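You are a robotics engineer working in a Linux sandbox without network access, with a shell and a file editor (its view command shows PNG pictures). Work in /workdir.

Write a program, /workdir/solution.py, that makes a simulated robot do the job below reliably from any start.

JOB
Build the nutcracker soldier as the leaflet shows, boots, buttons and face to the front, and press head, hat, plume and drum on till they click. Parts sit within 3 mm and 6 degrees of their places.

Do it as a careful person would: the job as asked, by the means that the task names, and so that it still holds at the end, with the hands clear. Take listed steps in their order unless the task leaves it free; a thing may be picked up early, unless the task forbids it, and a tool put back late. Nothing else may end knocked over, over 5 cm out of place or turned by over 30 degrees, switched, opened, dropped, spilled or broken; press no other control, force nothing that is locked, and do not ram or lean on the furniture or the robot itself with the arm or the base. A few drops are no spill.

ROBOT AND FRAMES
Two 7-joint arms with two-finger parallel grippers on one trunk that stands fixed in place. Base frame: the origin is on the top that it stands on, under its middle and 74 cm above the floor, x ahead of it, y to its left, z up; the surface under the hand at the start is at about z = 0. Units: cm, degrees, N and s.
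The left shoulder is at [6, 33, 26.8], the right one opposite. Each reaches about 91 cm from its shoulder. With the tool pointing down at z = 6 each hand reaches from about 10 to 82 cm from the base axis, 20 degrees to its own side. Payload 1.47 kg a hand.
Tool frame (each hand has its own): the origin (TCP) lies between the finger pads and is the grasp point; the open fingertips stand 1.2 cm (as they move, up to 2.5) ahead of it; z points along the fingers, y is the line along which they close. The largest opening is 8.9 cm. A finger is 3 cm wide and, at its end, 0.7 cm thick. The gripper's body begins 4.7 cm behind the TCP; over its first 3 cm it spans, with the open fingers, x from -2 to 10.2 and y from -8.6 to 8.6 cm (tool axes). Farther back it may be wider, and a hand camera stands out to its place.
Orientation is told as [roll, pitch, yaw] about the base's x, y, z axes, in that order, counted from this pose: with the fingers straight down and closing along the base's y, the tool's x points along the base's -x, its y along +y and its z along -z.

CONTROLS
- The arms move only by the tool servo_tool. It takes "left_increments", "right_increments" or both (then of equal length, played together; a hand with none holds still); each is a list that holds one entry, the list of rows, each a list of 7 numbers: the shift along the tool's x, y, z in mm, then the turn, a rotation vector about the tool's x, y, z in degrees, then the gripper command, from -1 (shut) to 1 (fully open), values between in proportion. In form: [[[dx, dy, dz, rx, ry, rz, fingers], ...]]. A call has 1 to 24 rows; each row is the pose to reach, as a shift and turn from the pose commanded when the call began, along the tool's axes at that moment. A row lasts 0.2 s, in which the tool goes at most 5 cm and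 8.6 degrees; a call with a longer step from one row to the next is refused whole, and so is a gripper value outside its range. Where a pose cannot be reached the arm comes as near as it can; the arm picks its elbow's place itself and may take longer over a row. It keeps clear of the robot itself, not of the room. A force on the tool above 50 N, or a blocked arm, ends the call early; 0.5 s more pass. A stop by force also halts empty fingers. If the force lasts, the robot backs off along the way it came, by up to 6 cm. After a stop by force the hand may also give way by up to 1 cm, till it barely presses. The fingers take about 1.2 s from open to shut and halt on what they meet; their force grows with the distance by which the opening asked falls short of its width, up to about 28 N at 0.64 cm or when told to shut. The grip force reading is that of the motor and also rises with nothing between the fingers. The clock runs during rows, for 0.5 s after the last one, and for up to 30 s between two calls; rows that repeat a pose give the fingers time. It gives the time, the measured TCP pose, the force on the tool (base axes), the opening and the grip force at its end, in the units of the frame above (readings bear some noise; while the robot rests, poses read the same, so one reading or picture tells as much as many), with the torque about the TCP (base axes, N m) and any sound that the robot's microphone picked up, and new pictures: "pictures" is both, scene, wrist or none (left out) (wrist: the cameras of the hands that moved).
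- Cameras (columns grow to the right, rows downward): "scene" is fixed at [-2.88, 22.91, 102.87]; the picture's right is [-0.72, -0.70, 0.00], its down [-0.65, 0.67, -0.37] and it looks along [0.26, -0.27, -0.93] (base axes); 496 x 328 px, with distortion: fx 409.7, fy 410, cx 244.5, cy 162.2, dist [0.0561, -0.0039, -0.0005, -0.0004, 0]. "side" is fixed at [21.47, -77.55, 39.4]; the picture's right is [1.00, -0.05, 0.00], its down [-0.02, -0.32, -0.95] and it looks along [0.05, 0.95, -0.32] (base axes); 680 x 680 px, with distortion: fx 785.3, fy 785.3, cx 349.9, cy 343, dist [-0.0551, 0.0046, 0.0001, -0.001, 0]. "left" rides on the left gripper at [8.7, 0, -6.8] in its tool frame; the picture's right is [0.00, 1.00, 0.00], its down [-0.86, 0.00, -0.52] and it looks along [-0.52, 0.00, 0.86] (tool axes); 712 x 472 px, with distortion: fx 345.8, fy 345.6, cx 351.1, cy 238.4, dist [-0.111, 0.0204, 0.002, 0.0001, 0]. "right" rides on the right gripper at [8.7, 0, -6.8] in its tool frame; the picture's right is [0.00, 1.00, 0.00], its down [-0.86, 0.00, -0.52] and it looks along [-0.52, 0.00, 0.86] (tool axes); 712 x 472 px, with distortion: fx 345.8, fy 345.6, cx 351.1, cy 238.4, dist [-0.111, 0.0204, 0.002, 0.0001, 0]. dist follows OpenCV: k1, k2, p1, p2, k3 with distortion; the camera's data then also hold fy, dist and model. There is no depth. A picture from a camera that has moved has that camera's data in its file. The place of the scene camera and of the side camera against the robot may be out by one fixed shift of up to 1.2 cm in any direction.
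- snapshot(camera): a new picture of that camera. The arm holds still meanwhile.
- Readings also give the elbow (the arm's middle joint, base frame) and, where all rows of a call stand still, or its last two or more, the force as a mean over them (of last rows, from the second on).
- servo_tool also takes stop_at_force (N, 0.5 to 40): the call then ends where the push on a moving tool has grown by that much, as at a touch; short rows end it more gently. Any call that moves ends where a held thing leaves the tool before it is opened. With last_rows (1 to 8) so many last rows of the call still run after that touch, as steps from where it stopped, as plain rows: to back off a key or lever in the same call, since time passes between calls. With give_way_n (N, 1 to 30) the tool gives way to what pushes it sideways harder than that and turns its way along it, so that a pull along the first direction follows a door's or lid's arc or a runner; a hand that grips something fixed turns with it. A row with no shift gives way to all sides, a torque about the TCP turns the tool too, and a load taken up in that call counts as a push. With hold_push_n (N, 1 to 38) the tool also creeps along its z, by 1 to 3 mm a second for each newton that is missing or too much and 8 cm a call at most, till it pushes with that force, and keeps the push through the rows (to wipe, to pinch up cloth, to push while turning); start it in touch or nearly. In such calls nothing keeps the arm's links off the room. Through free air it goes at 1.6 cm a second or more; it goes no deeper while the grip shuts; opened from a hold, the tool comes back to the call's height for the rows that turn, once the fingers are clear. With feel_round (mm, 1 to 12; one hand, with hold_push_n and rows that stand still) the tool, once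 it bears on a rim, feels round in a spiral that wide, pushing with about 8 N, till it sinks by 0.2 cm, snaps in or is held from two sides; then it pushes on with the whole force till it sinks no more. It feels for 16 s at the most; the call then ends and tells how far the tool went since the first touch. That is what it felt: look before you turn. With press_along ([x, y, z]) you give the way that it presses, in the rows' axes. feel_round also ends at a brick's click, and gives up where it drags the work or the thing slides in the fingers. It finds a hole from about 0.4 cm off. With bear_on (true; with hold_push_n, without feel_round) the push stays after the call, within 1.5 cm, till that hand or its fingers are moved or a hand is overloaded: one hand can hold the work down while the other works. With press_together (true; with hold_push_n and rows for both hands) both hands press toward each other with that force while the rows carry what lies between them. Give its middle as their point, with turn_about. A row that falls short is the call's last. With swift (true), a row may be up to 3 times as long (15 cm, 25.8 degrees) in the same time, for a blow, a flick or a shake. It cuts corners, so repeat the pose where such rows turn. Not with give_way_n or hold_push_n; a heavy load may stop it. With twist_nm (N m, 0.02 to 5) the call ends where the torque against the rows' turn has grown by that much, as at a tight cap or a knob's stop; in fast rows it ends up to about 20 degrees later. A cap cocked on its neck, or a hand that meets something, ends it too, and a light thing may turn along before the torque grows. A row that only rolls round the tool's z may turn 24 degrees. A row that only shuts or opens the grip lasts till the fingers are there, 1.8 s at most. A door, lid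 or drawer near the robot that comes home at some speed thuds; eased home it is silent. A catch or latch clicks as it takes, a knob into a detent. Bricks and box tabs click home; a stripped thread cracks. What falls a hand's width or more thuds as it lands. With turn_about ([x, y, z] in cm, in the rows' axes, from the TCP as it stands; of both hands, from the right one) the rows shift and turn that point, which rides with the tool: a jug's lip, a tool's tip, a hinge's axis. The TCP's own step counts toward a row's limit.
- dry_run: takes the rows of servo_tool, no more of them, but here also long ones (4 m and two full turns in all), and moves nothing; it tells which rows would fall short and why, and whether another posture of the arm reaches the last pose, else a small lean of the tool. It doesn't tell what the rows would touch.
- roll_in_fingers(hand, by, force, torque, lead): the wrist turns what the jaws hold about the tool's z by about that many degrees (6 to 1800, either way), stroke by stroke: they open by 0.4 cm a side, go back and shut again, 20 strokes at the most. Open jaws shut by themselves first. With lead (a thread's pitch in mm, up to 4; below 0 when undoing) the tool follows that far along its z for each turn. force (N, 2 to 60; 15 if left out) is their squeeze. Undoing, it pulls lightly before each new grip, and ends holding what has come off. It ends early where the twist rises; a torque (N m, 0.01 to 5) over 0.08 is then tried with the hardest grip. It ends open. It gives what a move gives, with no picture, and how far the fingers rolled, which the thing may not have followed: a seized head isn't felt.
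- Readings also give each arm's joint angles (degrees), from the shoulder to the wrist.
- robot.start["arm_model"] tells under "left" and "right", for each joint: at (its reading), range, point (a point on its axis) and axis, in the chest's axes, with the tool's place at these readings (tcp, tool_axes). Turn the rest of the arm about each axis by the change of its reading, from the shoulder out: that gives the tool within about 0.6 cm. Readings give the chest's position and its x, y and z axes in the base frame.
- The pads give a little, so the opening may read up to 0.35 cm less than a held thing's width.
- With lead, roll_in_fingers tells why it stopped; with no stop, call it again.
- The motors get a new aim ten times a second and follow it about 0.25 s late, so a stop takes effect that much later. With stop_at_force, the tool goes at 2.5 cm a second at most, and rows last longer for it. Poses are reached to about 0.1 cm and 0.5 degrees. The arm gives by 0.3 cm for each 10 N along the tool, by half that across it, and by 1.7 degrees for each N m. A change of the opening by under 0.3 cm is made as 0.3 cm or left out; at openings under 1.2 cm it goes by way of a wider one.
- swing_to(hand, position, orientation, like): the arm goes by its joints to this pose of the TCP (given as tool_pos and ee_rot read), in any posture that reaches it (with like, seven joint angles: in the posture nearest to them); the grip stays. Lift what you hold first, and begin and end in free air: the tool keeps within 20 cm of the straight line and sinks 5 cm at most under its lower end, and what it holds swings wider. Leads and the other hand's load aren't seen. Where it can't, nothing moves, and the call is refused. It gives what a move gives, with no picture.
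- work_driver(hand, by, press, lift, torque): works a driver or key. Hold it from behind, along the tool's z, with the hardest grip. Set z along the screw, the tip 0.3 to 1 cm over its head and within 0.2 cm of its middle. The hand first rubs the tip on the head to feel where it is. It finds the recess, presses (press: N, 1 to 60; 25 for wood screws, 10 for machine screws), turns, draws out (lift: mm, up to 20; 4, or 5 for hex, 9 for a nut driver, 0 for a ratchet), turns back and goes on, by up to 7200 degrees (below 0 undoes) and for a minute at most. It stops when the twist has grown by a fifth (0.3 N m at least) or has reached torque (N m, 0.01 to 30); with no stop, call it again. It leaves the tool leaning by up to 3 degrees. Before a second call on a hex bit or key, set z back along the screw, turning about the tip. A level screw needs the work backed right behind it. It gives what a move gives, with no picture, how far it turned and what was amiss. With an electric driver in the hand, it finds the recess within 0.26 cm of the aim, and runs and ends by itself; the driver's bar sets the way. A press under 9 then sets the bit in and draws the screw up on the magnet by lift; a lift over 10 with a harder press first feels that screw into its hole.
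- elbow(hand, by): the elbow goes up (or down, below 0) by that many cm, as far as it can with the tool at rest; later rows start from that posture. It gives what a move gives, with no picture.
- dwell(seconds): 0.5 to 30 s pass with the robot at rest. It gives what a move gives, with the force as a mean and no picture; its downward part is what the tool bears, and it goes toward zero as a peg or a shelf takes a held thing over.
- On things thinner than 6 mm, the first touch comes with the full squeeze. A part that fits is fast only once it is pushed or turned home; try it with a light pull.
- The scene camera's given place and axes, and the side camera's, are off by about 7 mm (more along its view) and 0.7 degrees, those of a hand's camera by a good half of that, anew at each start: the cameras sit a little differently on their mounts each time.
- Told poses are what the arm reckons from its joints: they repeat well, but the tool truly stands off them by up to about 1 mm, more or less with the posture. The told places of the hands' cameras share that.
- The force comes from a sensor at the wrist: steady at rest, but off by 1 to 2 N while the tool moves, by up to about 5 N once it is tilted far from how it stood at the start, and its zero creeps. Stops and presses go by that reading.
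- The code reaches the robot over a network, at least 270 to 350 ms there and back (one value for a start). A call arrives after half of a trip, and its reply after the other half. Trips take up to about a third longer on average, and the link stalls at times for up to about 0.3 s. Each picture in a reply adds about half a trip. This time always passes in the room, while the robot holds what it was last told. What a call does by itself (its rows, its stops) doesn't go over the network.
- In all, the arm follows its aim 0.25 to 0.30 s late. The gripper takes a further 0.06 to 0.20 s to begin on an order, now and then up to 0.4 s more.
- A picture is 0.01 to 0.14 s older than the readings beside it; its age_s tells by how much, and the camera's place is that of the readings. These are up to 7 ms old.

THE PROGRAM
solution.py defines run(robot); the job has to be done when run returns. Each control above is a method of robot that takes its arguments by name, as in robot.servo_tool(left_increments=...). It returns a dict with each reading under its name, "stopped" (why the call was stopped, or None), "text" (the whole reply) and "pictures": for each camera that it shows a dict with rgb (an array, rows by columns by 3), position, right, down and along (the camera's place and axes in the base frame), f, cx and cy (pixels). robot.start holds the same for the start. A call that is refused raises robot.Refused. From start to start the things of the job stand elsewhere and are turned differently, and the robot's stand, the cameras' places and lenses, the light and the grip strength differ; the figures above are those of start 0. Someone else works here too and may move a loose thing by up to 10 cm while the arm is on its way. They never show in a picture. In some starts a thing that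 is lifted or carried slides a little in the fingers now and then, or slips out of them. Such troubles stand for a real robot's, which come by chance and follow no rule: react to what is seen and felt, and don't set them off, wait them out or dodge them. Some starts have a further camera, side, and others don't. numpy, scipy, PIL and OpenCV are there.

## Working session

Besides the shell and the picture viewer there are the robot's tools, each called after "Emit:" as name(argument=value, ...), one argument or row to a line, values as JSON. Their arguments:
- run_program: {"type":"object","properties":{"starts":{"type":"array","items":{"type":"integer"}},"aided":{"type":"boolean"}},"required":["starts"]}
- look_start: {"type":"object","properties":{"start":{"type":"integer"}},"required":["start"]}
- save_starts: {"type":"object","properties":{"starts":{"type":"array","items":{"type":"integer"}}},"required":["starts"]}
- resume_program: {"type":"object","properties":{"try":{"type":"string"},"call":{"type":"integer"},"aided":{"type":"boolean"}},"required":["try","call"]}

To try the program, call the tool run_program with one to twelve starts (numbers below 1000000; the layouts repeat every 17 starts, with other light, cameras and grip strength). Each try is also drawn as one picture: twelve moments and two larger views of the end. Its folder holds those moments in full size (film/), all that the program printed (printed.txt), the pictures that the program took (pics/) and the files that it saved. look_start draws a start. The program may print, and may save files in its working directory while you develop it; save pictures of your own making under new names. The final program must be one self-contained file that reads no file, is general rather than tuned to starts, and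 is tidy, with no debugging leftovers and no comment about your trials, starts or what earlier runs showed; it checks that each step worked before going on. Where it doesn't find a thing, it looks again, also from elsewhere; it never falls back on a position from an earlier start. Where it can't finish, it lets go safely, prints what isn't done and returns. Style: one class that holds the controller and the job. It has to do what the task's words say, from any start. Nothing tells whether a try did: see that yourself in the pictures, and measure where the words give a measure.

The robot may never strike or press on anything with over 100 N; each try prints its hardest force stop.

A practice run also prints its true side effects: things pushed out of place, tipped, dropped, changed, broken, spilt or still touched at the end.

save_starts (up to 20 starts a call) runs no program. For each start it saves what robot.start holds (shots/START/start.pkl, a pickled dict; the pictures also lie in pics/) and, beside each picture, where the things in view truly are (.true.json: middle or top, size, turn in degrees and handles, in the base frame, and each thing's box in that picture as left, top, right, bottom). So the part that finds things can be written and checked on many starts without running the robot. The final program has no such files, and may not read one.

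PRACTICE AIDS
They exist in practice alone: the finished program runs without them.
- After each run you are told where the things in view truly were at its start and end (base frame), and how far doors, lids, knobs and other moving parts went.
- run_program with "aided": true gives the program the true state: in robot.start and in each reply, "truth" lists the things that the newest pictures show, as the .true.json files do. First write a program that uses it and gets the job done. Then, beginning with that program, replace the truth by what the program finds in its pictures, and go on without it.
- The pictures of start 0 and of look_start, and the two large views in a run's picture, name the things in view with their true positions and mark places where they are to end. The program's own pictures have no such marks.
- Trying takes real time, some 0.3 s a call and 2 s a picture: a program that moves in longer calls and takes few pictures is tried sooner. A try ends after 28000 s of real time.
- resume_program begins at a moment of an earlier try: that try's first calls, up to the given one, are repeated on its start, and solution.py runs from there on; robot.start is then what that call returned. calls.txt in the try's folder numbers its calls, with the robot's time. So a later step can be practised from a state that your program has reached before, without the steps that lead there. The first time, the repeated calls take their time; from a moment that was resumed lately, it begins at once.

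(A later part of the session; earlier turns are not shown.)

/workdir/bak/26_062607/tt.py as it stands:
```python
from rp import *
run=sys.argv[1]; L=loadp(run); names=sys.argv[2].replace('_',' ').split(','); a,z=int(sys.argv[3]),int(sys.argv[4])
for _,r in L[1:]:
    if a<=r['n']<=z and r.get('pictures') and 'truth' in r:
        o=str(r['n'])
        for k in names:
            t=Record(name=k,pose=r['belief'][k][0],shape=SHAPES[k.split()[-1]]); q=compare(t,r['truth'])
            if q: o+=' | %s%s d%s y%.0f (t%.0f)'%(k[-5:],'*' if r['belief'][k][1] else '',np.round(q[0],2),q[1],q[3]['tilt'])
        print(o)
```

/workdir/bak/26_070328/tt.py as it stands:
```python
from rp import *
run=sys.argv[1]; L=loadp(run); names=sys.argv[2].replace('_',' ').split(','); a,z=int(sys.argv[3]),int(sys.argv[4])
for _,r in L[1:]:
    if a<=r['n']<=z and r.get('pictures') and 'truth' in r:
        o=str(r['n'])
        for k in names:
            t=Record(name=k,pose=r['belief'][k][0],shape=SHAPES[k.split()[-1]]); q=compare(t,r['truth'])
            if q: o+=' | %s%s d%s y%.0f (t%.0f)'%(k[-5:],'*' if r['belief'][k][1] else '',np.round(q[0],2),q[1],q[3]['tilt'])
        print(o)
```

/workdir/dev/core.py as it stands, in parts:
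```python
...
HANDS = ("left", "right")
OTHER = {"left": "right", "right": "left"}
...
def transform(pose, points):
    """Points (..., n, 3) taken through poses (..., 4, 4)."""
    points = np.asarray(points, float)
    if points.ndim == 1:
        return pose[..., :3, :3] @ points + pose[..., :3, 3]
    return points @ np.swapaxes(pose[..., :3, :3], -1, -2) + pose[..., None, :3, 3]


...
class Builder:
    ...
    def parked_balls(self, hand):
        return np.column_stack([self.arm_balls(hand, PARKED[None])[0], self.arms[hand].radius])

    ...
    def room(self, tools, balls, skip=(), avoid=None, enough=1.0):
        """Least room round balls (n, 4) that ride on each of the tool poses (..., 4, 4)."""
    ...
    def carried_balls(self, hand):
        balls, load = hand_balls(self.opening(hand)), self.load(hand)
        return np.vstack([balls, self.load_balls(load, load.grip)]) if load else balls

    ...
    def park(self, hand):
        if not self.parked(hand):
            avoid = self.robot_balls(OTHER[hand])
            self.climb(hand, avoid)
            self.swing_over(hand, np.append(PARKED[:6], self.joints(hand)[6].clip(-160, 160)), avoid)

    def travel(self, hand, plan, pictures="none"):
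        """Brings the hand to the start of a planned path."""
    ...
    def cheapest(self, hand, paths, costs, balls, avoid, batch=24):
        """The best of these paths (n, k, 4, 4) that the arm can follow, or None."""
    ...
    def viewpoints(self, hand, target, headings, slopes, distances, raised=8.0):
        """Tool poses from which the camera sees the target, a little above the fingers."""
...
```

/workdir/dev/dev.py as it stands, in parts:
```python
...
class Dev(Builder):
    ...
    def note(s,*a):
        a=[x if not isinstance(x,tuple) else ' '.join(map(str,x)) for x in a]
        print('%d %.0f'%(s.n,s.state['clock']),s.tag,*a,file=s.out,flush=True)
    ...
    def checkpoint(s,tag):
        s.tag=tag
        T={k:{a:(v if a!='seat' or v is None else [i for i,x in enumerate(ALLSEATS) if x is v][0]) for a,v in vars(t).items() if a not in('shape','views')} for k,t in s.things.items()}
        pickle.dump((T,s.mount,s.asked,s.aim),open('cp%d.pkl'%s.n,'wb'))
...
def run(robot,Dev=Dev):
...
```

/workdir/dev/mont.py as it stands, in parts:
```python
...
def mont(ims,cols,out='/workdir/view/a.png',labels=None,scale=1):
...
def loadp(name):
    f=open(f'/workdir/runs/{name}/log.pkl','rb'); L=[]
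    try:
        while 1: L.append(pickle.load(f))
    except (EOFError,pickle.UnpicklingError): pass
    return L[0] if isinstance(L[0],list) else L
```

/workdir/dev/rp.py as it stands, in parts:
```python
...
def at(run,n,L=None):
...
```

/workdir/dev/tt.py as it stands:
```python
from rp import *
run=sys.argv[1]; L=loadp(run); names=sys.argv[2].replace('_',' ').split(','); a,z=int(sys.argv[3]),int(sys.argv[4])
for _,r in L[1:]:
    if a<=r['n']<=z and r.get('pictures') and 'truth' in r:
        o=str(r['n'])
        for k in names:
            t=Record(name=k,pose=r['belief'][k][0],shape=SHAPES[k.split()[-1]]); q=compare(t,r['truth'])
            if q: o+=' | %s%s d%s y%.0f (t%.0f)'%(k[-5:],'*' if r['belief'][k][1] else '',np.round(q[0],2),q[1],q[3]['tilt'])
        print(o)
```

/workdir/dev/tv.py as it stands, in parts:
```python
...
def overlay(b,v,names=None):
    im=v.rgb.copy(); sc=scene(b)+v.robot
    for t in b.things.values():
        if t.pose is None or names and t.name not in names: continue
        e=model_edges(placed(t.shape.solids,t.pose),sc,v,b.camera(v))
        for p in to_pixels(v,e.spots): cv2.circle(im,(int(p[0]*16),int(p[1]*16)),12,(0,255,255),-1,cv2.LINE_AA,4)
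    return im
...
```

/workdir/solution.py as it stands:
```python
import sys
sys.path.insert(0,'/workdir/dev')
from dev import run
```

```bash
cd /workdir/runs; for s in 9 7; do echo == $s; cut -c1-150 012_start$s/notes.txt | grep -v ' line \| in \[\|press\|inspect' | head -75; done
```

```text
== 9
23 103 one leg plan left plinth 0.4 [   0.72    0.19    5.27   23.49 -178.46   -0.  ]
35 138 one leg STOP touch
38 144 one leg STOP touch
41 150 one leg STOP touch
44 156 one leg STOP touch
48 164 one leg STOP touch
52 175 one leg audit one leg 0.97 [-0.    0.   -0.01 -0.2   0.19 40.77] 6.80
63 210 one leg audit one leg 0.95 [ 0.01 -0.02  0.02 -0.18  0.   -1.45] 0.24
66 223 other leg plan left rack 8.6 [ -0.43   1.74   4.9   86.54 110.58 -35.84]
79 259 other leg STOP touch
83 268 other leg STOP touch
85 272 other leg recover ['other leg']
93 299 other leg still lost []
98 314 other leg plan left plinth 1.3 [ -1.38   0.     6.3    0.   150.     0.  ]
108 346 other leg STOP touch
113 356 other leg STOP touch
118 366 other leg STOP touch
122 377 other leg audit other leg 0.94 [-0.02 -0.02  0.02 -0.32  0.05 -6.25] 1.04
133 408 other leg audit other leg 0.93 [-0.01 -0.03  0.02 -0.28  0.    1.16] 0.20
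136 419 coat plan left plinth 0.4 [   0.19   -0.72    4.82  142.8  -109.58    0.  ]
146 446 coat STOP touch
150 456 coat audit coat 0.95 [ 0.03  0.01 -0.01 -0.27 -0.14 -0.39] 0.12
155 481 one arm plan right coat 1.0 [  1.05   0.     6.27   0.   180.     0.  ]
164 506 one arm put failed
167 516 one arm audit coat 0.87 [ 0.01  0.    0.07 -0.07  0.03  0.27] 0.25
167 516 one arm audit one leg 0.79 [ 0.01 -0.01  0.04  0.09  0.2  -1.36] 0.23
167 516 one arm audit other leg 0.85 [ 0.    0.01  0.02  0.19 -0.37 -1.2 ] 0.21
169 524 one arm put failed
172 534 one arm audit coat 0.87 [ 0.01 -0.01  0.08  0.03 -0.    0.38] 0.26
172 534 one arm audit one leg 0.79 [-0.   -0.01  0.05 -0.01  0.37 -1.69] 0.29
172 534 one arm audit other leg 0.85 [ 0.   -0.01  0.03  0.14 -0.38 -0.81] 0.15
182 562 one arm recover ['one arm']
206 642 one arm still lost []
210 657 one arm plan left coat 2.4 [  0.87   0.     6.23   0.   165.     0.  ]
217 675 one arm put failed
220 685 one arm audit coat 0.80 [ 0.01  0.08 -0.04  0.57  0.11  0.27] 0.29
220 685 one arm audit one leg 0.80 [-0.01  0.02 -0.08 -0.48  0.38 -3.4 ] 0.58
220 685 one arm audit other leg 0.74 [-0.02  0.03 -0.06  0.01  0.06 -0.57] 0.24
226 701 one arm slide 1.2 1.56 [ 0.18  0.05  0.04 -0.2   1.78 -0.53] [-0.1  0.1 -0.3]
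227 703 one arm put failed
230 713 one arm audit coat 0.78 [-0.02  0.1  -0.04  0.64  0.48  2.02] 0.36
230 713 one arm audit one leg 0.74 [-0.02  0.02 -0.12 -0.37  0.17 -4.33] 0.73
230 713 one arm audit other leg 0.71 [-0.   -0.   -0.02  0.18 -0.41  4.21] 0.71
236 731 one arm STOP touch
238 736 one arm recover ['one arm']
243 753 one arm still lost []
245 761 one arm plan left coat 2.8 [  0.99   0.26   7.13 -21.55 163.69   2.84]
253 780 one arm put failed
256 791 one arm audit coat 0.76 [ 0.    0.12 -0.06  0.65  0.08  1.9 ] 0.45
256 791 one arm audit one leg 0.72 [-0.02  0.04 -0.09 -0.43  0.33 -2.08] 0.36
256 791 one arm audit other leg 0.77 [ 0.02  0.02 -0.1  -0.15 -0.31  2.96] 0.50
256 791 one arm put failed
259 800 one arm audit coat 0.72 [-0.01  0.1  -0.04  0.68  0.26  2.04] 0.37
259 800 one arm audit one leg 0.76 [-0.03  0.03 -0.07  0.04  0.38 -1.71] 0.29
259 800 one arm audit other leg 0.72 [ 0.02  0.02 -0.05  0.27 -0.42  3.83] 0.64
264 816 one arm STOP touch
266 820 one arm recover ['staff', 'one arm']
275 860 one arm still lost []
277 868 one arm plan right coat 4.0 [  1.05  -0.     6.27 180.    -0.     0.  ]
292 908 one arm slide 1.2 1.20 [ 0. -0.  0. -0. -0. -0.] [-0.6 -0.3 -0.1]
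293 910 one arm slide 0.8 0.56 [ 0. -0.  0. -0. -0. -0.] [-0.8 -0.3 -0.4]
294 913 one arm slide 0.35 0.33 [ 0.  0.  0. -0. -0. -0.] [-1.2 -0.6  0. ]
295 915 one arm slide -0.1 -0.11 [ 0.  0.  0. -0. -0. -0.] [-1.6 -0.7 -0.1]
301 932 one arm audit coat 0.73 [ 0.02  0.    0.01 -0.77 -0.11  2.16] 0.38
301 932 one arm gone one arm 0.281767955801105
301 932 one arm recover ['one arm']
308 957 one arm still lost []
311 969 one arm plan right None 10.1 [  0.45  -1.97   3.4  -59.67 -74.91 -59.67]
322 1029 one arm STOP touch
323 1031 one arm STOP touch
325 1035 one arm recover ['one arm']
330 1055 one arm still lost []
334 1065 one arm plan right rack 7.4 [   0.35   -1.92    5.   -110.91   92.59   45.94]
346 1098 one arm STOP touch
349 1103 one arm STOP touch
== 7
16 77 one leg plan right plinth 0.4 [  -0.42   -0.42    5.27   68.88 -166.3    -0.  ]
27 111 one leg STOP touch
30 117 one leg STOP touch
33 122 one leg STOP touch
37 130 one leg STOP touch
41 140 one leg audit one leg 0.95 [-0.   -0.    0.01 -0.33 -0.17 -0.85] 0.15
54 182 other leg plan left rack 8.0 [   1.93   -1.21    5.53  -29.2  -101.92  -22.41]
68 221 other leg STOP touch
71 227 other leg STOP touch
74 232 other leg STOP touch
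78 241 other leg STOP touch
80 245 other leg recover ['other leg']
88 270 other leg still lost []
92 283 other leg plan right plinth 0.4 [  0.75   0.     6.47   0.   180.     0.  ]
103 315 other leg STOP touch
107 323 other leg STOP touch
114 345 other leg audit other leg 0.95 [ 0.   -0.03  0.02 -0.17  0.07 -0.77] 0.13
121 371 coat plan right plinth 1.5 [ -0.03  -0.05   4.68 -76.37 132.27  20.46]
136 410 coat audit coat 0.96 [-0.01 -0.01  0.02 -0.24 -0.1   0.56] 0.10
138 428 one arm plan right coat 1.0 [  1.05   0.     4.67   0.   180.     0.  ]
148 453 one arm slide 1.2 1.27 [ 0.02  0.04  0.05  0.02 -0.15  1.08] [ 0.2  0.3 -0.2]
149 456 one arm slide 0.8 0.75 [ 0.01  0.03  0.02 -0.    0.08  0.94] [0.  0.1 0. ]
150 458 one arm slide 0.35 0.45 [-0.05  0.    0.07 -0.01 -0.28 -0.49] [ 0.1  0.1 -0.3]
151 460 one arm slide -0.1 0.01 [-0.07  0.04  0.06  0.01 -0.34 -0.34] [0. 0. 0.]
155 472 one arm audit coat 0.96 [-0.01  0.03 -0.01 -0.31 -0.02  1.3 ] 0.22
155 472 one arm audit one arm 0.97 [-0.    0.07 -0.02 -0.09 -0.23 -0.01] 0.26
159 484 other arm plan right coat 1.0 [  1.05   0.     5.37   0.   180.     0.  ]
169 510 other arm slide 1.2 1.36 [ 0.1  -0.03  0.05  0.02  0.76  1.73] [ 0.2  0.1 -0.1]
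170 512 other arm slide 0.8 0.87 [ 0.04 -0.04  0.02 -0.06  0.46  2.63] [0.1 0.5 0. ]
171 514 other arm slide 0.35 0.68 [ 0.18 -0.04  0.06  0.05  1.68  3.21] [0. 0. 0.]
172 516 other arm slide -0.1 0.07 [ 0.11 -0.04  0.03 -0.09  0.84  3.79] [0.3 0.1 0.1]
178 532 other arm audit coat 0.93 [ 0.01  0.02 -0.01 -0.23 -0.34  2.15] 0.36
178 532 other arm audit other arm 0.93 [ 0.02 -0.05 -0.04  0.21  0.19 -0.  ] 0.24
186 556 head plan right coat 4.0 [   1.18    0.81    3.37   35.75 -115.79   20.64]
203 600 head STOP touch
208 608 head HEARD snap
213 620 head audit coat 0.85 [-0.03 -0.02 -0.02 -0.22 -0.07  2.25] 0.38
213 620 head audit head 0.94 [-0.04  0.02 -0.01  0.09 -0.06 -4.71] 0.79
224 646 head audit coat 0.82 [-0.   -0.03 -0.05 -0.77 -0.06  3.7 ] 0.63
224 646 head audit head 0.92 [ 0.    0.07 -0.03 -0.42 -0.06 -4.62] 0.77
239 686 head audit coat 0.81 [ 0.01 -0.09 -0.   -2.14  0.07  5.65] 1.01
239 686 head audit head 0.94 [ 0.02  0.02  0.02  0.51 -0.18 -4.64] 0.78
256 733 head audit coat 0.79 [ 0.01 -0.13 -0.01 -2.77  0.16  6.54] 1.18
256 733 head audit head 0.95 [ 0.01  0.01  0.02  0.53 -0.21 -3.9 ] 0.66
269 766 coat audit coat 0.68 [-0.    0.06  0.02  1.59 -0.34 -2.52] 0.50
269 766 hat plan right head 0.6 [  0.53   0.53   3.5  166.3   68.88   0.  ]
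283 803 hat HEARD snap
290 819 hat audit head 0.94 [ 0.01  0.08 -0.03 -0.14 -0.13  2.21] 0.37
290 819 hat audit hat 0.95 [-0.04  0.07 -0.02  0.04 -0.07 -0.  ] 0.29
290 819 plume plan right hat 3.4 [  0.14   0.24   4.32 -83.33 144.33  10.97]
302 852 plume STOP touch
305 856 plume HEARD snap
310 870 plume audit hat 0.84 [-0.01  0.01 -0.02 -0.19 -0.17  0.  ] 0.09
310 870 plume audit plume 0.96 [-0.01 -0.01  0.1   0.35 -0.13 -0.  ] 0.33
310 870 staff plan right plinth 1.1 [  1.32   0.35   7.07 168.77  22.22 -45.22]
321 903 staff STOP touch
324 909 staff STOP touch
327 914 staff STOP touch
330 920 staff STOP touch
333 926 staff STOP touch
336 931 staff STOP touch
349 962 staff audit staff 0.78 [-0.03  0.02 -0.11 -0.19 -0.75  0.  ] 0.37
349 962 drum plan left plinth 1.3 [ -0.11  -0.11   3.54 -57.99 140.    15.54]
359 988 drum STOP touch
361 991 drum HEARD snap
366 1003 drum audit drum 0.91 [-0.04  0.01  0.04 -0.21 -1.    0.  ] 0.18
368 1010 next audit staff 0.97 [-0.01  0.   -0.13 -1.38 -1.72  0.  ] 0.43
368 1010 next audit coat 0.78 [-0.01  0.01  0.03  0.34 -0.01 -1.39] 0.24
368 1010 next audit head 0.86 [-0.   -0.02  0.01  0.11 -0.11  1.03] 0.17
368 1010 next audit hat 0.83 [-0.   -0.05  0.01 -0.01  0.18  0.  ] 0.17
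368 1010 next audit plume 0.88 [ 0.02  0.02  0.12 -0.58  0.37  0.  ] 0.41
368 1010 next audit one arm 0.94 [ 0.16  0.42 -0.13  0.27  2.48  6.61] 1.57
368 1010 next audit other arm 0.86 [ 0.12  0.34 -0.04 -1.49  2.13  6.68] 1.22
368 1010 next audit drum 0.76 [-0.03 -0.01 -0.06 -0.56 -0.16  0.  ] 0.22
368 1010 next audit one leg 0.77 [ 0.04 -0.    0.02  0.78 -0.36  1.38] 0.27
```

```bash
cd /workdir/dev; export OMP_NUM_THREADS=1 OPENBLAS_NUM_THREADS=1; python tt.py 012_start1 other_arm,coat,plinth 186 204 | cut -c1-170; H=115 Z=4 python rp.py 012_start1 other_arm 188 190 197 198
```

```text
187 | r arm* d[-0.04  0.04  0.04] y-0 (t0) | coat d[-0.03  0.04 -0.02] y1 (t0) | linth d[-0.04  0.   -0.02] y0 (t0)
188 | r arm* d[0.   0.07 0.13] y-0 (t1) | coat d[-0.03 -0.02 -0.01] y2 (t0) | linth d[-0.03 -0.08 -0.01] y2 (t0)
189 | r arm* d[-0.07  0.06  0.08] y-1 (t0) | coat d[-0.02  0.01  0.01] y-0 (t0) | linth d[-0.03 -0.01  0.  ] y-0 (t0)
190 | r arm* d[-0.01 -0.01  0.09] y-1 (t1) | coat d[-0.03  0.02  0.02] y-2 (t0) | linth d[-0.04  0.02  0.01] y-2 (t0)
191 | r arm* d[ 0.08  0.06 -0.02] y-1 (t0) | coat d[0.02 0.02 0.04] y-0 (t0) | linth d[ 0.01 -0.01  0.02] y-0 (t0)
192 | r arm* d[ 0.04  0.   -0.03] y-1 (t0) | coat d[ 0.12 -0.18  0.04] y-0 (t1) | linth d[ 0.01 -0.01  0.02] y-0 (t0)
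193 | r arm* d[-0.02  0.02 -0.  ] y-0 (t0) | coat d[-0.02 -0.1   0.09] y-2 (t2) | linth d[ 0.01 -0.01  0.02] y-0 (t0)
194 | r arm* d[ 0.02 -0.22 -0.32] y0 (t0) | coat d[0.09 0.04 0.1 ] y-2 (t2) | linth d[ 0.01 -0.01  0.02] y-0 (t0)
195 | r arm* d[0.03 0.07 0.06] y-0 (t0) | coat d[0.02 0.02 0.04] y-0 (t0) | linth d[ 0.01 -0.01  0.02] y-0 (t0)
196 | r arm* d[ 0.09 -0.    0.11] y-1 (t0) | coat d[0.01 0.07 0.03] y-4 (t0) | linth d[-0.01  0.08  0.01] y-3 (t0)
197 | r arm* d[-0.01  0.06  0.04] y-0 (t0) | coat d[0.   0.06 0.04] y-2 (t0) | linth d[-0.01  0.05  0.02] y-2 (t0)
198 | r arm* d[ 0.09 -0.25  0.01] y-5 (t1) | coat d[-0.02  0.05  0.02] y-4 (t0) | linth d[-0.03  0.07  0.  ] y-3 (t0)
199 | r arm* d[0.   0.22 0.04] y-0 (t6) | coat d[-0.01  0.05  0.03] y-2 (t0) | linth d[-0.02  0.04  0.01] y-2 (t0)
200 | r arm* d[-0.01  0.23  0.04] y-0 (t6) | coat d[0.09 0.05 0.03] y-1 (t0) | linth d[-0.02  0.04  0.01] y-2 (t0)
201 | r arm* d[-0.01 -0.01 -0.01] y0 (t6) | coat d[ 0.08 -0.06  0.06] y-2 (t1) | linth d[-0.02  0.04  0.01] y-2 (t0)
202 | r arm* d[-0.05  0.06  0.04] y0 (t6) | coat d[ 0.06 -0.25  0.06] y-1 (t2) | linth d[-0.02  0.04  0.01] y-2 (t0)
203 | r arm* d[-0.04  0.07 -0.01] y0 (t6) | coat d[-0.03 -0.32 -0.01] y-0 (t3) | linth d[-0.02  0.04  0.01] y-2 (t0)
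204 | r arm* d[-0.03  0.09  0.03] y0 (t6) | coat d[-0.21  1.35 -0.07] y-1 (t0) | linth d[-0.12  0.84  0.01] y-2 (t0)
```

View /workdir/view/a.png

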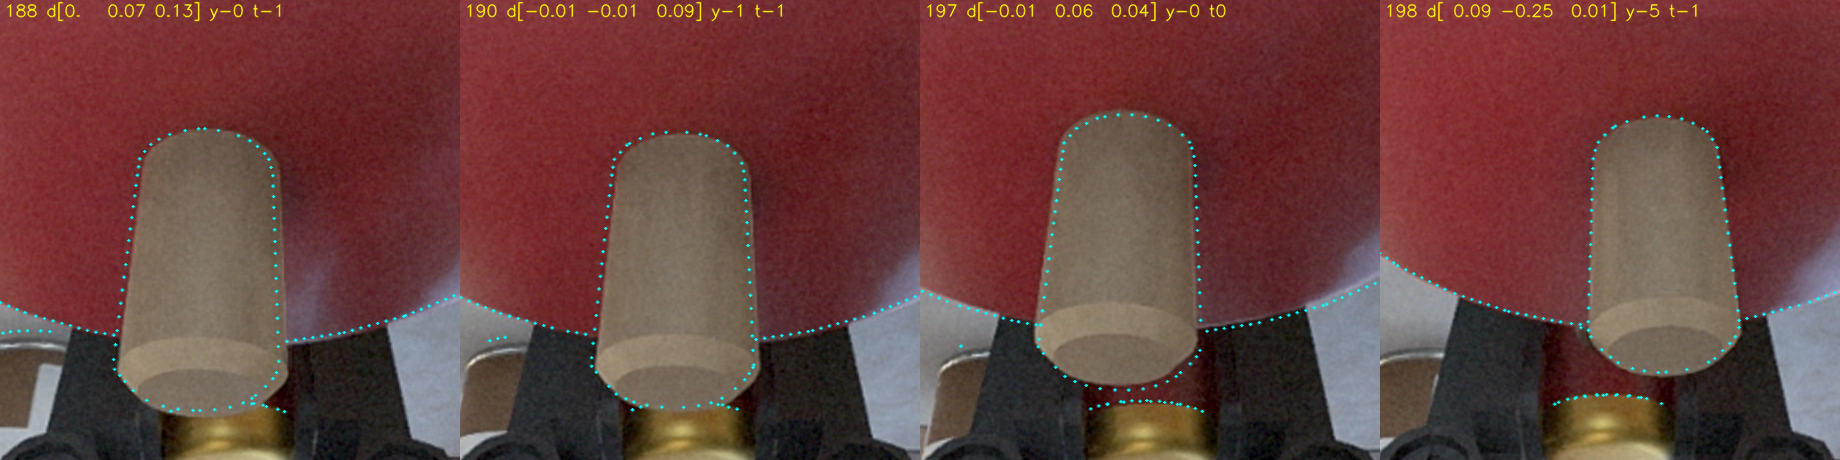

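```bash
cd /workdir/dev; export OMP_NUM_THREADS=1 OPENBLAS_NUM_THREADS=1; cat > full.py <<'E'
from rp import *
ims=[];lab=[];Ls={}
for a in sys.argv[1:]:
    if '_' in a: run=a; L=loadp(run); continue
    b,v,r=at(run,int(a),L)
    if v is None: print('no picture',a); continue
    v.rgb=(255*(v.rgb/255)**.75).astype('u1'); ims.append(v.rgb if os.environ.get('RAW') else overlay(b,v)); lab.append(run[4:]+' '+a)
k=float(os.environ.get('S',.85)); mont([cv2.resize(i,None,fx=k,fy=k,interpolation=cv2.INTER_AREA) for i in ims],3 if len(ims)!=4 else 2,labels=lab)
E
grep -n "^1[56][0-9]" ../runs/012_start9/notes.txt | cut -c1-140; python full.py 012_start1 161 187 188 012_start9 163 164 168
```

```text
68:150 456 coat audit coat 0.95 [ 0.03  0.01 -0.01 -0.27 -0.14 -0.39] 0.12
69:155 481 one arm plan right coat 1.0 [  1.05   0.     6.27   0.   180.     0.  ]
70:157 487 one arm inspect 0.03 0.8 []
71:163 503 one arm line True True [ 3.09 -0.07  1.59  0.01  0.04 -1.04] [-0.1   0.1   0.38 -0.13  0.03 -0.14]
72:164 506 one arm line True False [ 2.22  0.08 -0.05 -0.26 -0.91  0.56] [ 0.1   0.05  0.3  -0.41 -0.83 -0.78]
73:164 506 one arm put failed
74:167 516 one arm audit coat 0.87 [ 0.01  0.    0.07 -0.07  0.03  0.27] 0.25
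75:167 516 one arm audit one leg 0.79 [ 0.01 -0.01  0.04  0.09  0.2  -1.36] 0.23
76:167 516 one arm audit other leg 0.85 [ 0.    0.01  0.02  0.19 -0.37 -1.2 ] 0.21
77:168 521 one arm line True True [3.04 0.17 1.25 0.09 0.68 1.73] [-0.11  0.09  0.37 -0.19  0.06 -0.22]
78:169 524 one arm line True False [2.05 0.08 0.01 0.36 0.12 0.42] [ 0.02  0.12  0.28  0.17 -0.01 -0.68]
79:169 524 one arm put failed
```

View /workdir/view/a.png

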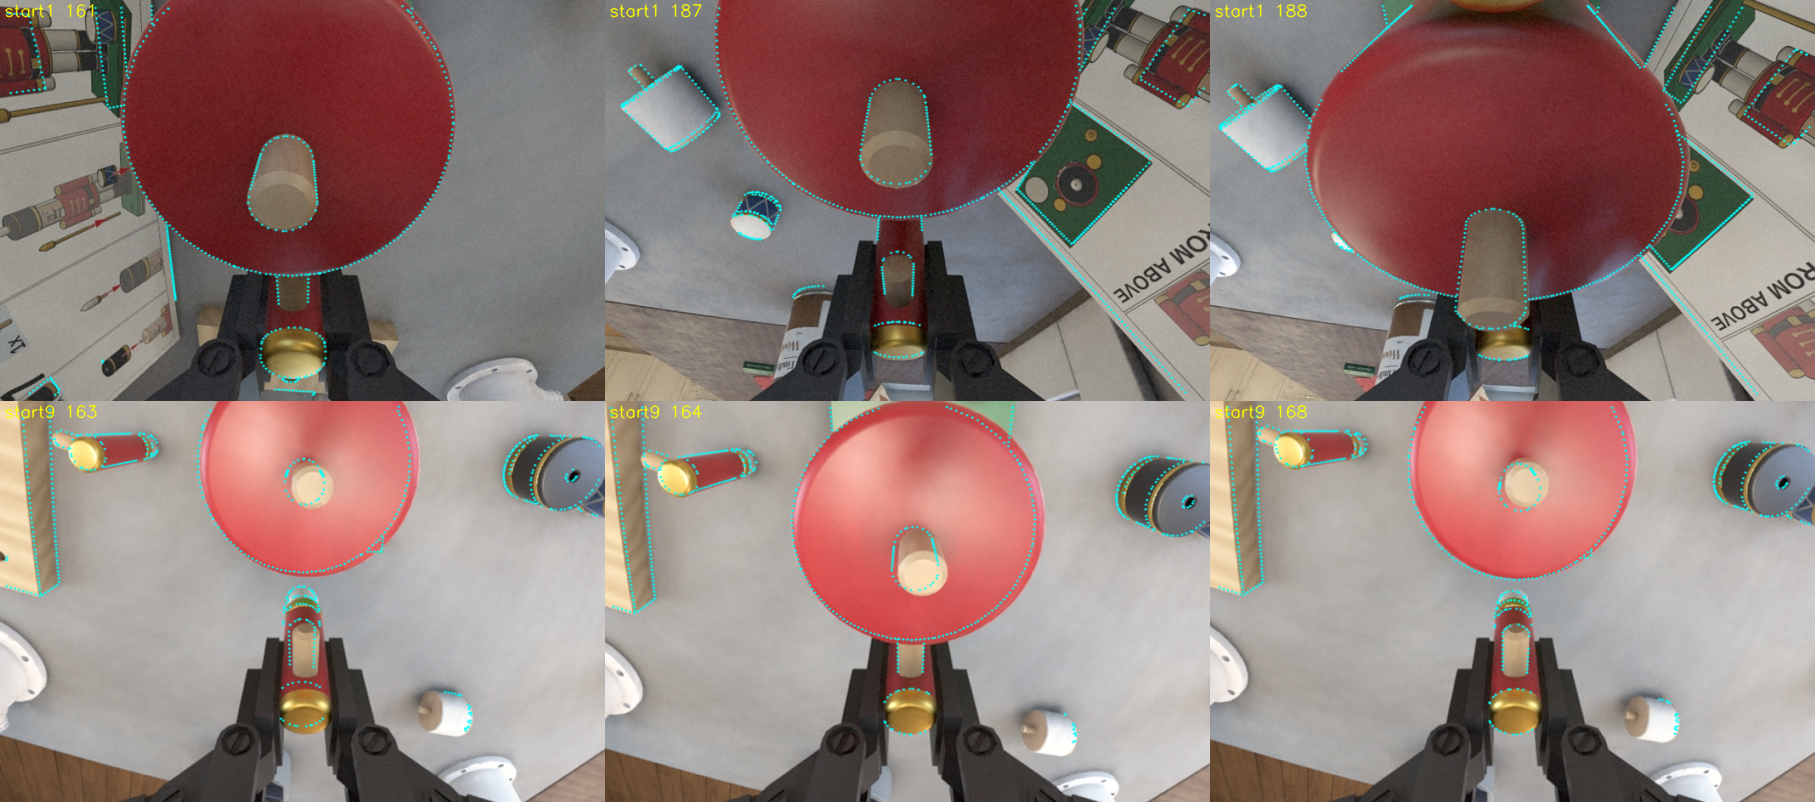

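```bash
cd /workdir/dev; export OMP_NUM_THREADS=1 OPENBLAS_NUM_THREADS=1; python tt.py 012_start9 one_arm,coat,plinth 148 172 | cut -c1-170;  python tt.py 012_start9 one_leg,plinth 14 52 | cut -c1-170; grep -n " line \| in \[" ../runs/012_start9/notes.txt | head -24 | cut -c1-150
```

```text
149 | e arm d[0.04 0.04 0.  ] y0 (t0) | coat d[ 0.   -0.01 -0.03] y-0 (t0) | linth d[ 0.01 -0.05 -0.03] y-0 (t0)
150 | e arm d[0.04 0.04 0.  ] y0 (t0) | coat d[ 0.   -0.01 -0.03] y-0 (t0) | linth d[ 0.01 -0.05 -0.03] y-0 (t0)
154 | e arm d[0.04 0.04 0.  ] y0 (t0) | coat d[-0.   -0.01 -0.03] y-0 (t0) | linth d[ 0.   -0.06 -0.03] y0 (t0)
155 | e arm d[0.04 0.04 0.  ] y0 (t0) | coat d[-0.   -0.01 -0.03] y-0 (t0) | linth d[ 0.   -0.06 -0.03] y0 (t0)
157 | e arm d[-0.04  0.02  0.  ] y1 (t0) | coat d[-0.   -0.01 -0.03] y-0 (t0) | linth d[ 0.   -0.06 -0.03] y0 (t0)
158 | e arm d[-0.02  0.05  0.01] y0 (t0) | coat d[-0.   -0.01 -0.03] y-0 (t0) | linth d[ 0.   -0.06 -0.03] y0 (t0)
163 | e arm* d[-0.08 -0.07 -0.06] y-0 (t0) | coat d[-0.   -0.01 -0.03] y-0 (t0) | linth d[ 0.   -0.06 -0.03] y0 (t0)
164 | e arm* d[ 0.08 -0.15  0.35] y0 (t0) | coat d[-0.04 -0.07 -0.03] y1 (t0) | linth d[-0.03 -0.12 -0.03] y1 (t0)
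166 | e arm* d[-0.2  -0.08  0.26] y-1 (t32) | coat d[-0.03 -0.06 -0.03] y-1 (t0) | linth d[-0.04 -0.12 -0.03] y-0 (t0)
167 | e arm* d[-0.07 -0.14  0.2 ] y-0 (t32) | coat d[-0.03 -0.06 -0.03] y-1 (t0) | linth d[-0.04 -0.12 -0.03] y-0 (t0)
168 | e arm* d[-0.11 -0.13  0.19] y-1 (t1) | coat d[-0.13 -0.08 -0.03] y0 (t0) | linth d[-0.12 -0.14 -0.03] y-0 (t0)
169 | e arm* d[ 0.08 -0.14  0.33] y0 (t0) | coat d[-0.07 -0.11 -0.03] y-1 (t0) | linth d[-0.08 -0.17 -0.02] y-1 (t0)
171 | e arm* d[-0.16 -0.15  0.18] y-0 (t32) | coat d[-0.14 -0.11 -0.02] y-2 (t0) | linth d[-0.15 -0.18 -0.02] y-2 (t0)
172 | e arm* d[-0.07 -0.15  0.17] y-0 (t32) | coat d[-0.14 -0.11 -0.02] y-2 (t0) | linth d[-0.15 -0.18 -0.02] y-2 (t0)
16 | e leg d[0.11 0.02 0.  ] y0 (t0) | linth d[ 0.06 -0.09 -0.05] y-0 (t0)
19 | e leg d[0.11 0.02 0.  ] y0 (t0) | linth d[ 0.06 -0.09 -0.05] y-0 (t0)
22 | e leg d[0.24 0.31 0.01] y-31 (t0) | linth d[ 0.06 -0.09 -0.05] y-0 (t0)
23 | e leg d[0.24 0.31 0.01] y-31 (t0) | linth d[ 0.06 -0.09 -0.05] y-0 (t0)
26 | e leg d[0.37 0.32 0.01] y-40 (t0) | linth d[ 0.06 -0.09 -0.05] y-0 (t0)
27 | e leg d[0.37 0.32 0.01] y-41 (t0) | linth d[ 0.06 -0.09 -0.05] y-0 (t0)
33 | e leg* d[-0.24 -0.19  0.  ] y-40 (t0) | linth d[ 0.06 -0.09 -0.05] y-0 (t0)
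34 | e leg* d[-0.27 -0.09  0.1 ] y-41 (t0) | linth d[ 0.02  0.03 -0.05] y-0 (t0)
36 | e leg* d[-0.32 -0.15  0.13] y-40 (t0) | linth d[ 0.03  0.06 -0.05] y-0 (t0)
37 | e leg* d[-0.31 -0.14  0.12] y-40 (t0) | linth d[ 0.02  0.   -0.04] y-1 (t0)
39 | e leg* d[-0.31 -0.1   0.06] y-40 (t1) | linth d[ 0.05  0.01 -0.04] y-1 (t0)
40 | e leg* d[-0.26 -0.14  0.01] y-40 (t0) | linth d[ 0.06  0.07 -0.04] y-0 (t0)
42 | e leg* d[-0.31 -0.14  0.06] y-41 (t0) | linth d[ 0.04  0.03 -0.04] y-0 (t0)
43 | e leg* d[-0.23 -0.12  0.09] y-40 (t0) | linth d[ 0.01  0.1  -0.03] y-0 (t0)
45 | e leg* d[-0.28 -0.15  0.12] y-40 (t1) | linth d[ 0.04  0.1  -0.03] y-0 (t0)
46 | e leg* d[-0.32 -0.18  0.06] y-40 (t0) | linth d[ 0.04  0.08 -0.03] y-0 (t0)
51 | e leg d[-0.32 -0.27  0.02] y-40 (t0) | linth d[ 0.03 -0.01 -0.03] y-0 (t0)
52 | e leg d[-0.32 -0.27  0.02] y-40 (t0) | linth d[ 0.03 -0.01 -0.03] y-0 (t0)
3:33 133 one leg line True True [ 1.27 -0.07  4.17 -0.22  0.14  0.41] [ 0.03  0.05  0.07 -0.15  0.27  0.3 ]
4:34 136 one leg line True True [-0.06  0.02  1.7  -0.07  0.19  0.27] [ 0.02  0.05  0.07 -0.1   0.3   0.71]
6:35 138 one leg in [-0.   -0.05 -1.17  0.11  0.2  -0.27] [ 0.   0.2 -0.5] 1.17
7:36 140 one leg line True True [-0.03 -0.04  1.73 -0.46  0.25  0.25] [ 0.01  0.03  0.08 -0.39  0.38  0.59]
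8:37 141 one leg line True True [0.13 0.09 1.7  0.19 0.03 0.01] [ 0.02  0.05  0.07 -0.2   0.35  0.84]
10:38 144 one leg in [ 0.04 -0.01 -1.23 -0.2   0.09 -0.  ] [ 0.  -0.2  0.4] 1.23
11:39 146 one leg line True True [ 0.07  0.12  1.63  0.44 -0.49 -0.37] [0.04 0.06 0.05 0.15 0.26 0.63]
12:40 147 one leg line True True [-0.01  0.09  1.71 -0.11 -0.24 -0.21] [0.02 0.04 0.06 0.05 0.31 0.23]
14:41 150 one leg in [-0.06 -0.03 -1.15  0.17 -0.2   0.21] [-0.4  0.2 -0.1] 1.14
15:42 151 one leg line True True [-0.07 -0.04  1.73 -0.15 -0.21 -0.22] [0.03 0.06 0.05 0.01 0.34 0.3 ]
16:43 153 one leg line True True [ 0.02 -0.11  1.69 -0.24  0.2  -0.08] [ 0.01  0.04  0.07 -0.19  0.41  0.28]
18:44 156 one leg in [-0.01  0.01 -1.22  0.18  0.25  0.08] [-0.3  0.3  0.2] 1.22
19:45 157 one leg line True True [ 0.01 -0.04  1.69  0.36 -0.04 -0.16] [ 0.02  0.06  0.07 -0.05  0.36  0.16]
20:46 159 one leg line True True [ 0.02  0.05  1.74 -0.34  0.14  0.32] [ 0.01  0.03  0.07 -0.28  0.35  0.12]
21:47 162 one leg in [-0.02 -0.   -0.85 -0.11 -0.07 -0.32] [ 0.1 -0.2  0.1] 0.85
23:48 164 one leg in [-0.01 -0.05 -0.08 -0.01 -0.08  0.18] [0.  0.3 0.7] 0.08
29:77 254 other leg line True True [ 0.02 -0.12  4.09 -0.28 -0.37  0.24] [ 0.08 -0.06  0.02 -0.28 -0.2   0.12]
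30:78 257 other leg line True True [-0.03 -0.    1.69  0.12  0.07 -0.17] [ 0.08 -0.06  0.02 -0.33 -0.15  0.12]
32:79 259 other leg in [-0.81 -0.03 -0.81  0.15  0.13  0.09] [ 0.2  0.1 -0.1] 1.14
33:80 261 other leg line True True [-0.03 -0.06  1.72 -0.43  0.14  0.45] [ 0.08 -0.06  0.02 -0.39 -0.09  0.28]
34:81 262 other leg line True True [-0.03 -0.03  1.7   0.24  0.03 -0.28] [ 0.08 -0.06  0.02 -0.26 -0.18  0.03]
35:82 265 other leg in [-0.62  0.02 -0.55 -0.18  0.14 -0.14] [ 0.  -0.3  0.1] 0.82
37:83 268 other leg in [-0.04 -0.01 -0.03 -0.18  0.14 -0.14] [-0.1 -0.4  1.1] 0.04
42:106 341 other leg line True True [-1.24  0.01  4.15 -0.14 -0.07  0.31] [-0.    0.05  0.04  0.03 -0.09  0.27]
```

```bash
cd /workdir/dev; rm -rf ../runs/012_start{0,2,3,4,6,8,10} ../runs/011_start12; cat > x2.py <<'E'
from dev import *
import dev
class X2(Dev):
    def build(s):
        s.checkpoint('close'); P=s.things['plinth'].pose
        for hand in HANDS:
            s.park(OTHER[hand])
            for heading,slope,distance in ((0,80,14),(90,50,17),(180,80,14),(270,50,17),(45,35,20),(135,65,25)):
                poses,grid=s.viewpoints(hand,transform(P,(0,0,1.8)),heading+np.arange(-45,46,15),(slope,slope+10,slope-10),(distance,distance+2,distance+4,distance+7))
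                balls=s.carried_balls(hand); costs=np.abs(grid-[heading,slope,distance])@[1/30,1/15,1/3]; costs[s.room(poses,balls,enough=2.0)<1.5]=np.inf
                plan=s.cheapest(hand,poses[:,None],costs,balls,s.parked_balls(OTHER[hand]))
                if plan and s.travel(hand,plan,'wrist'): s.note('view',hand,grid[plan.index])
def run(robot): dev.run(robot,X2)
E
echo "import sys; sys.path.insert(0,'/workdir/dev')
from x2 import run" > ../solution.py
```

```text
(no output)
```

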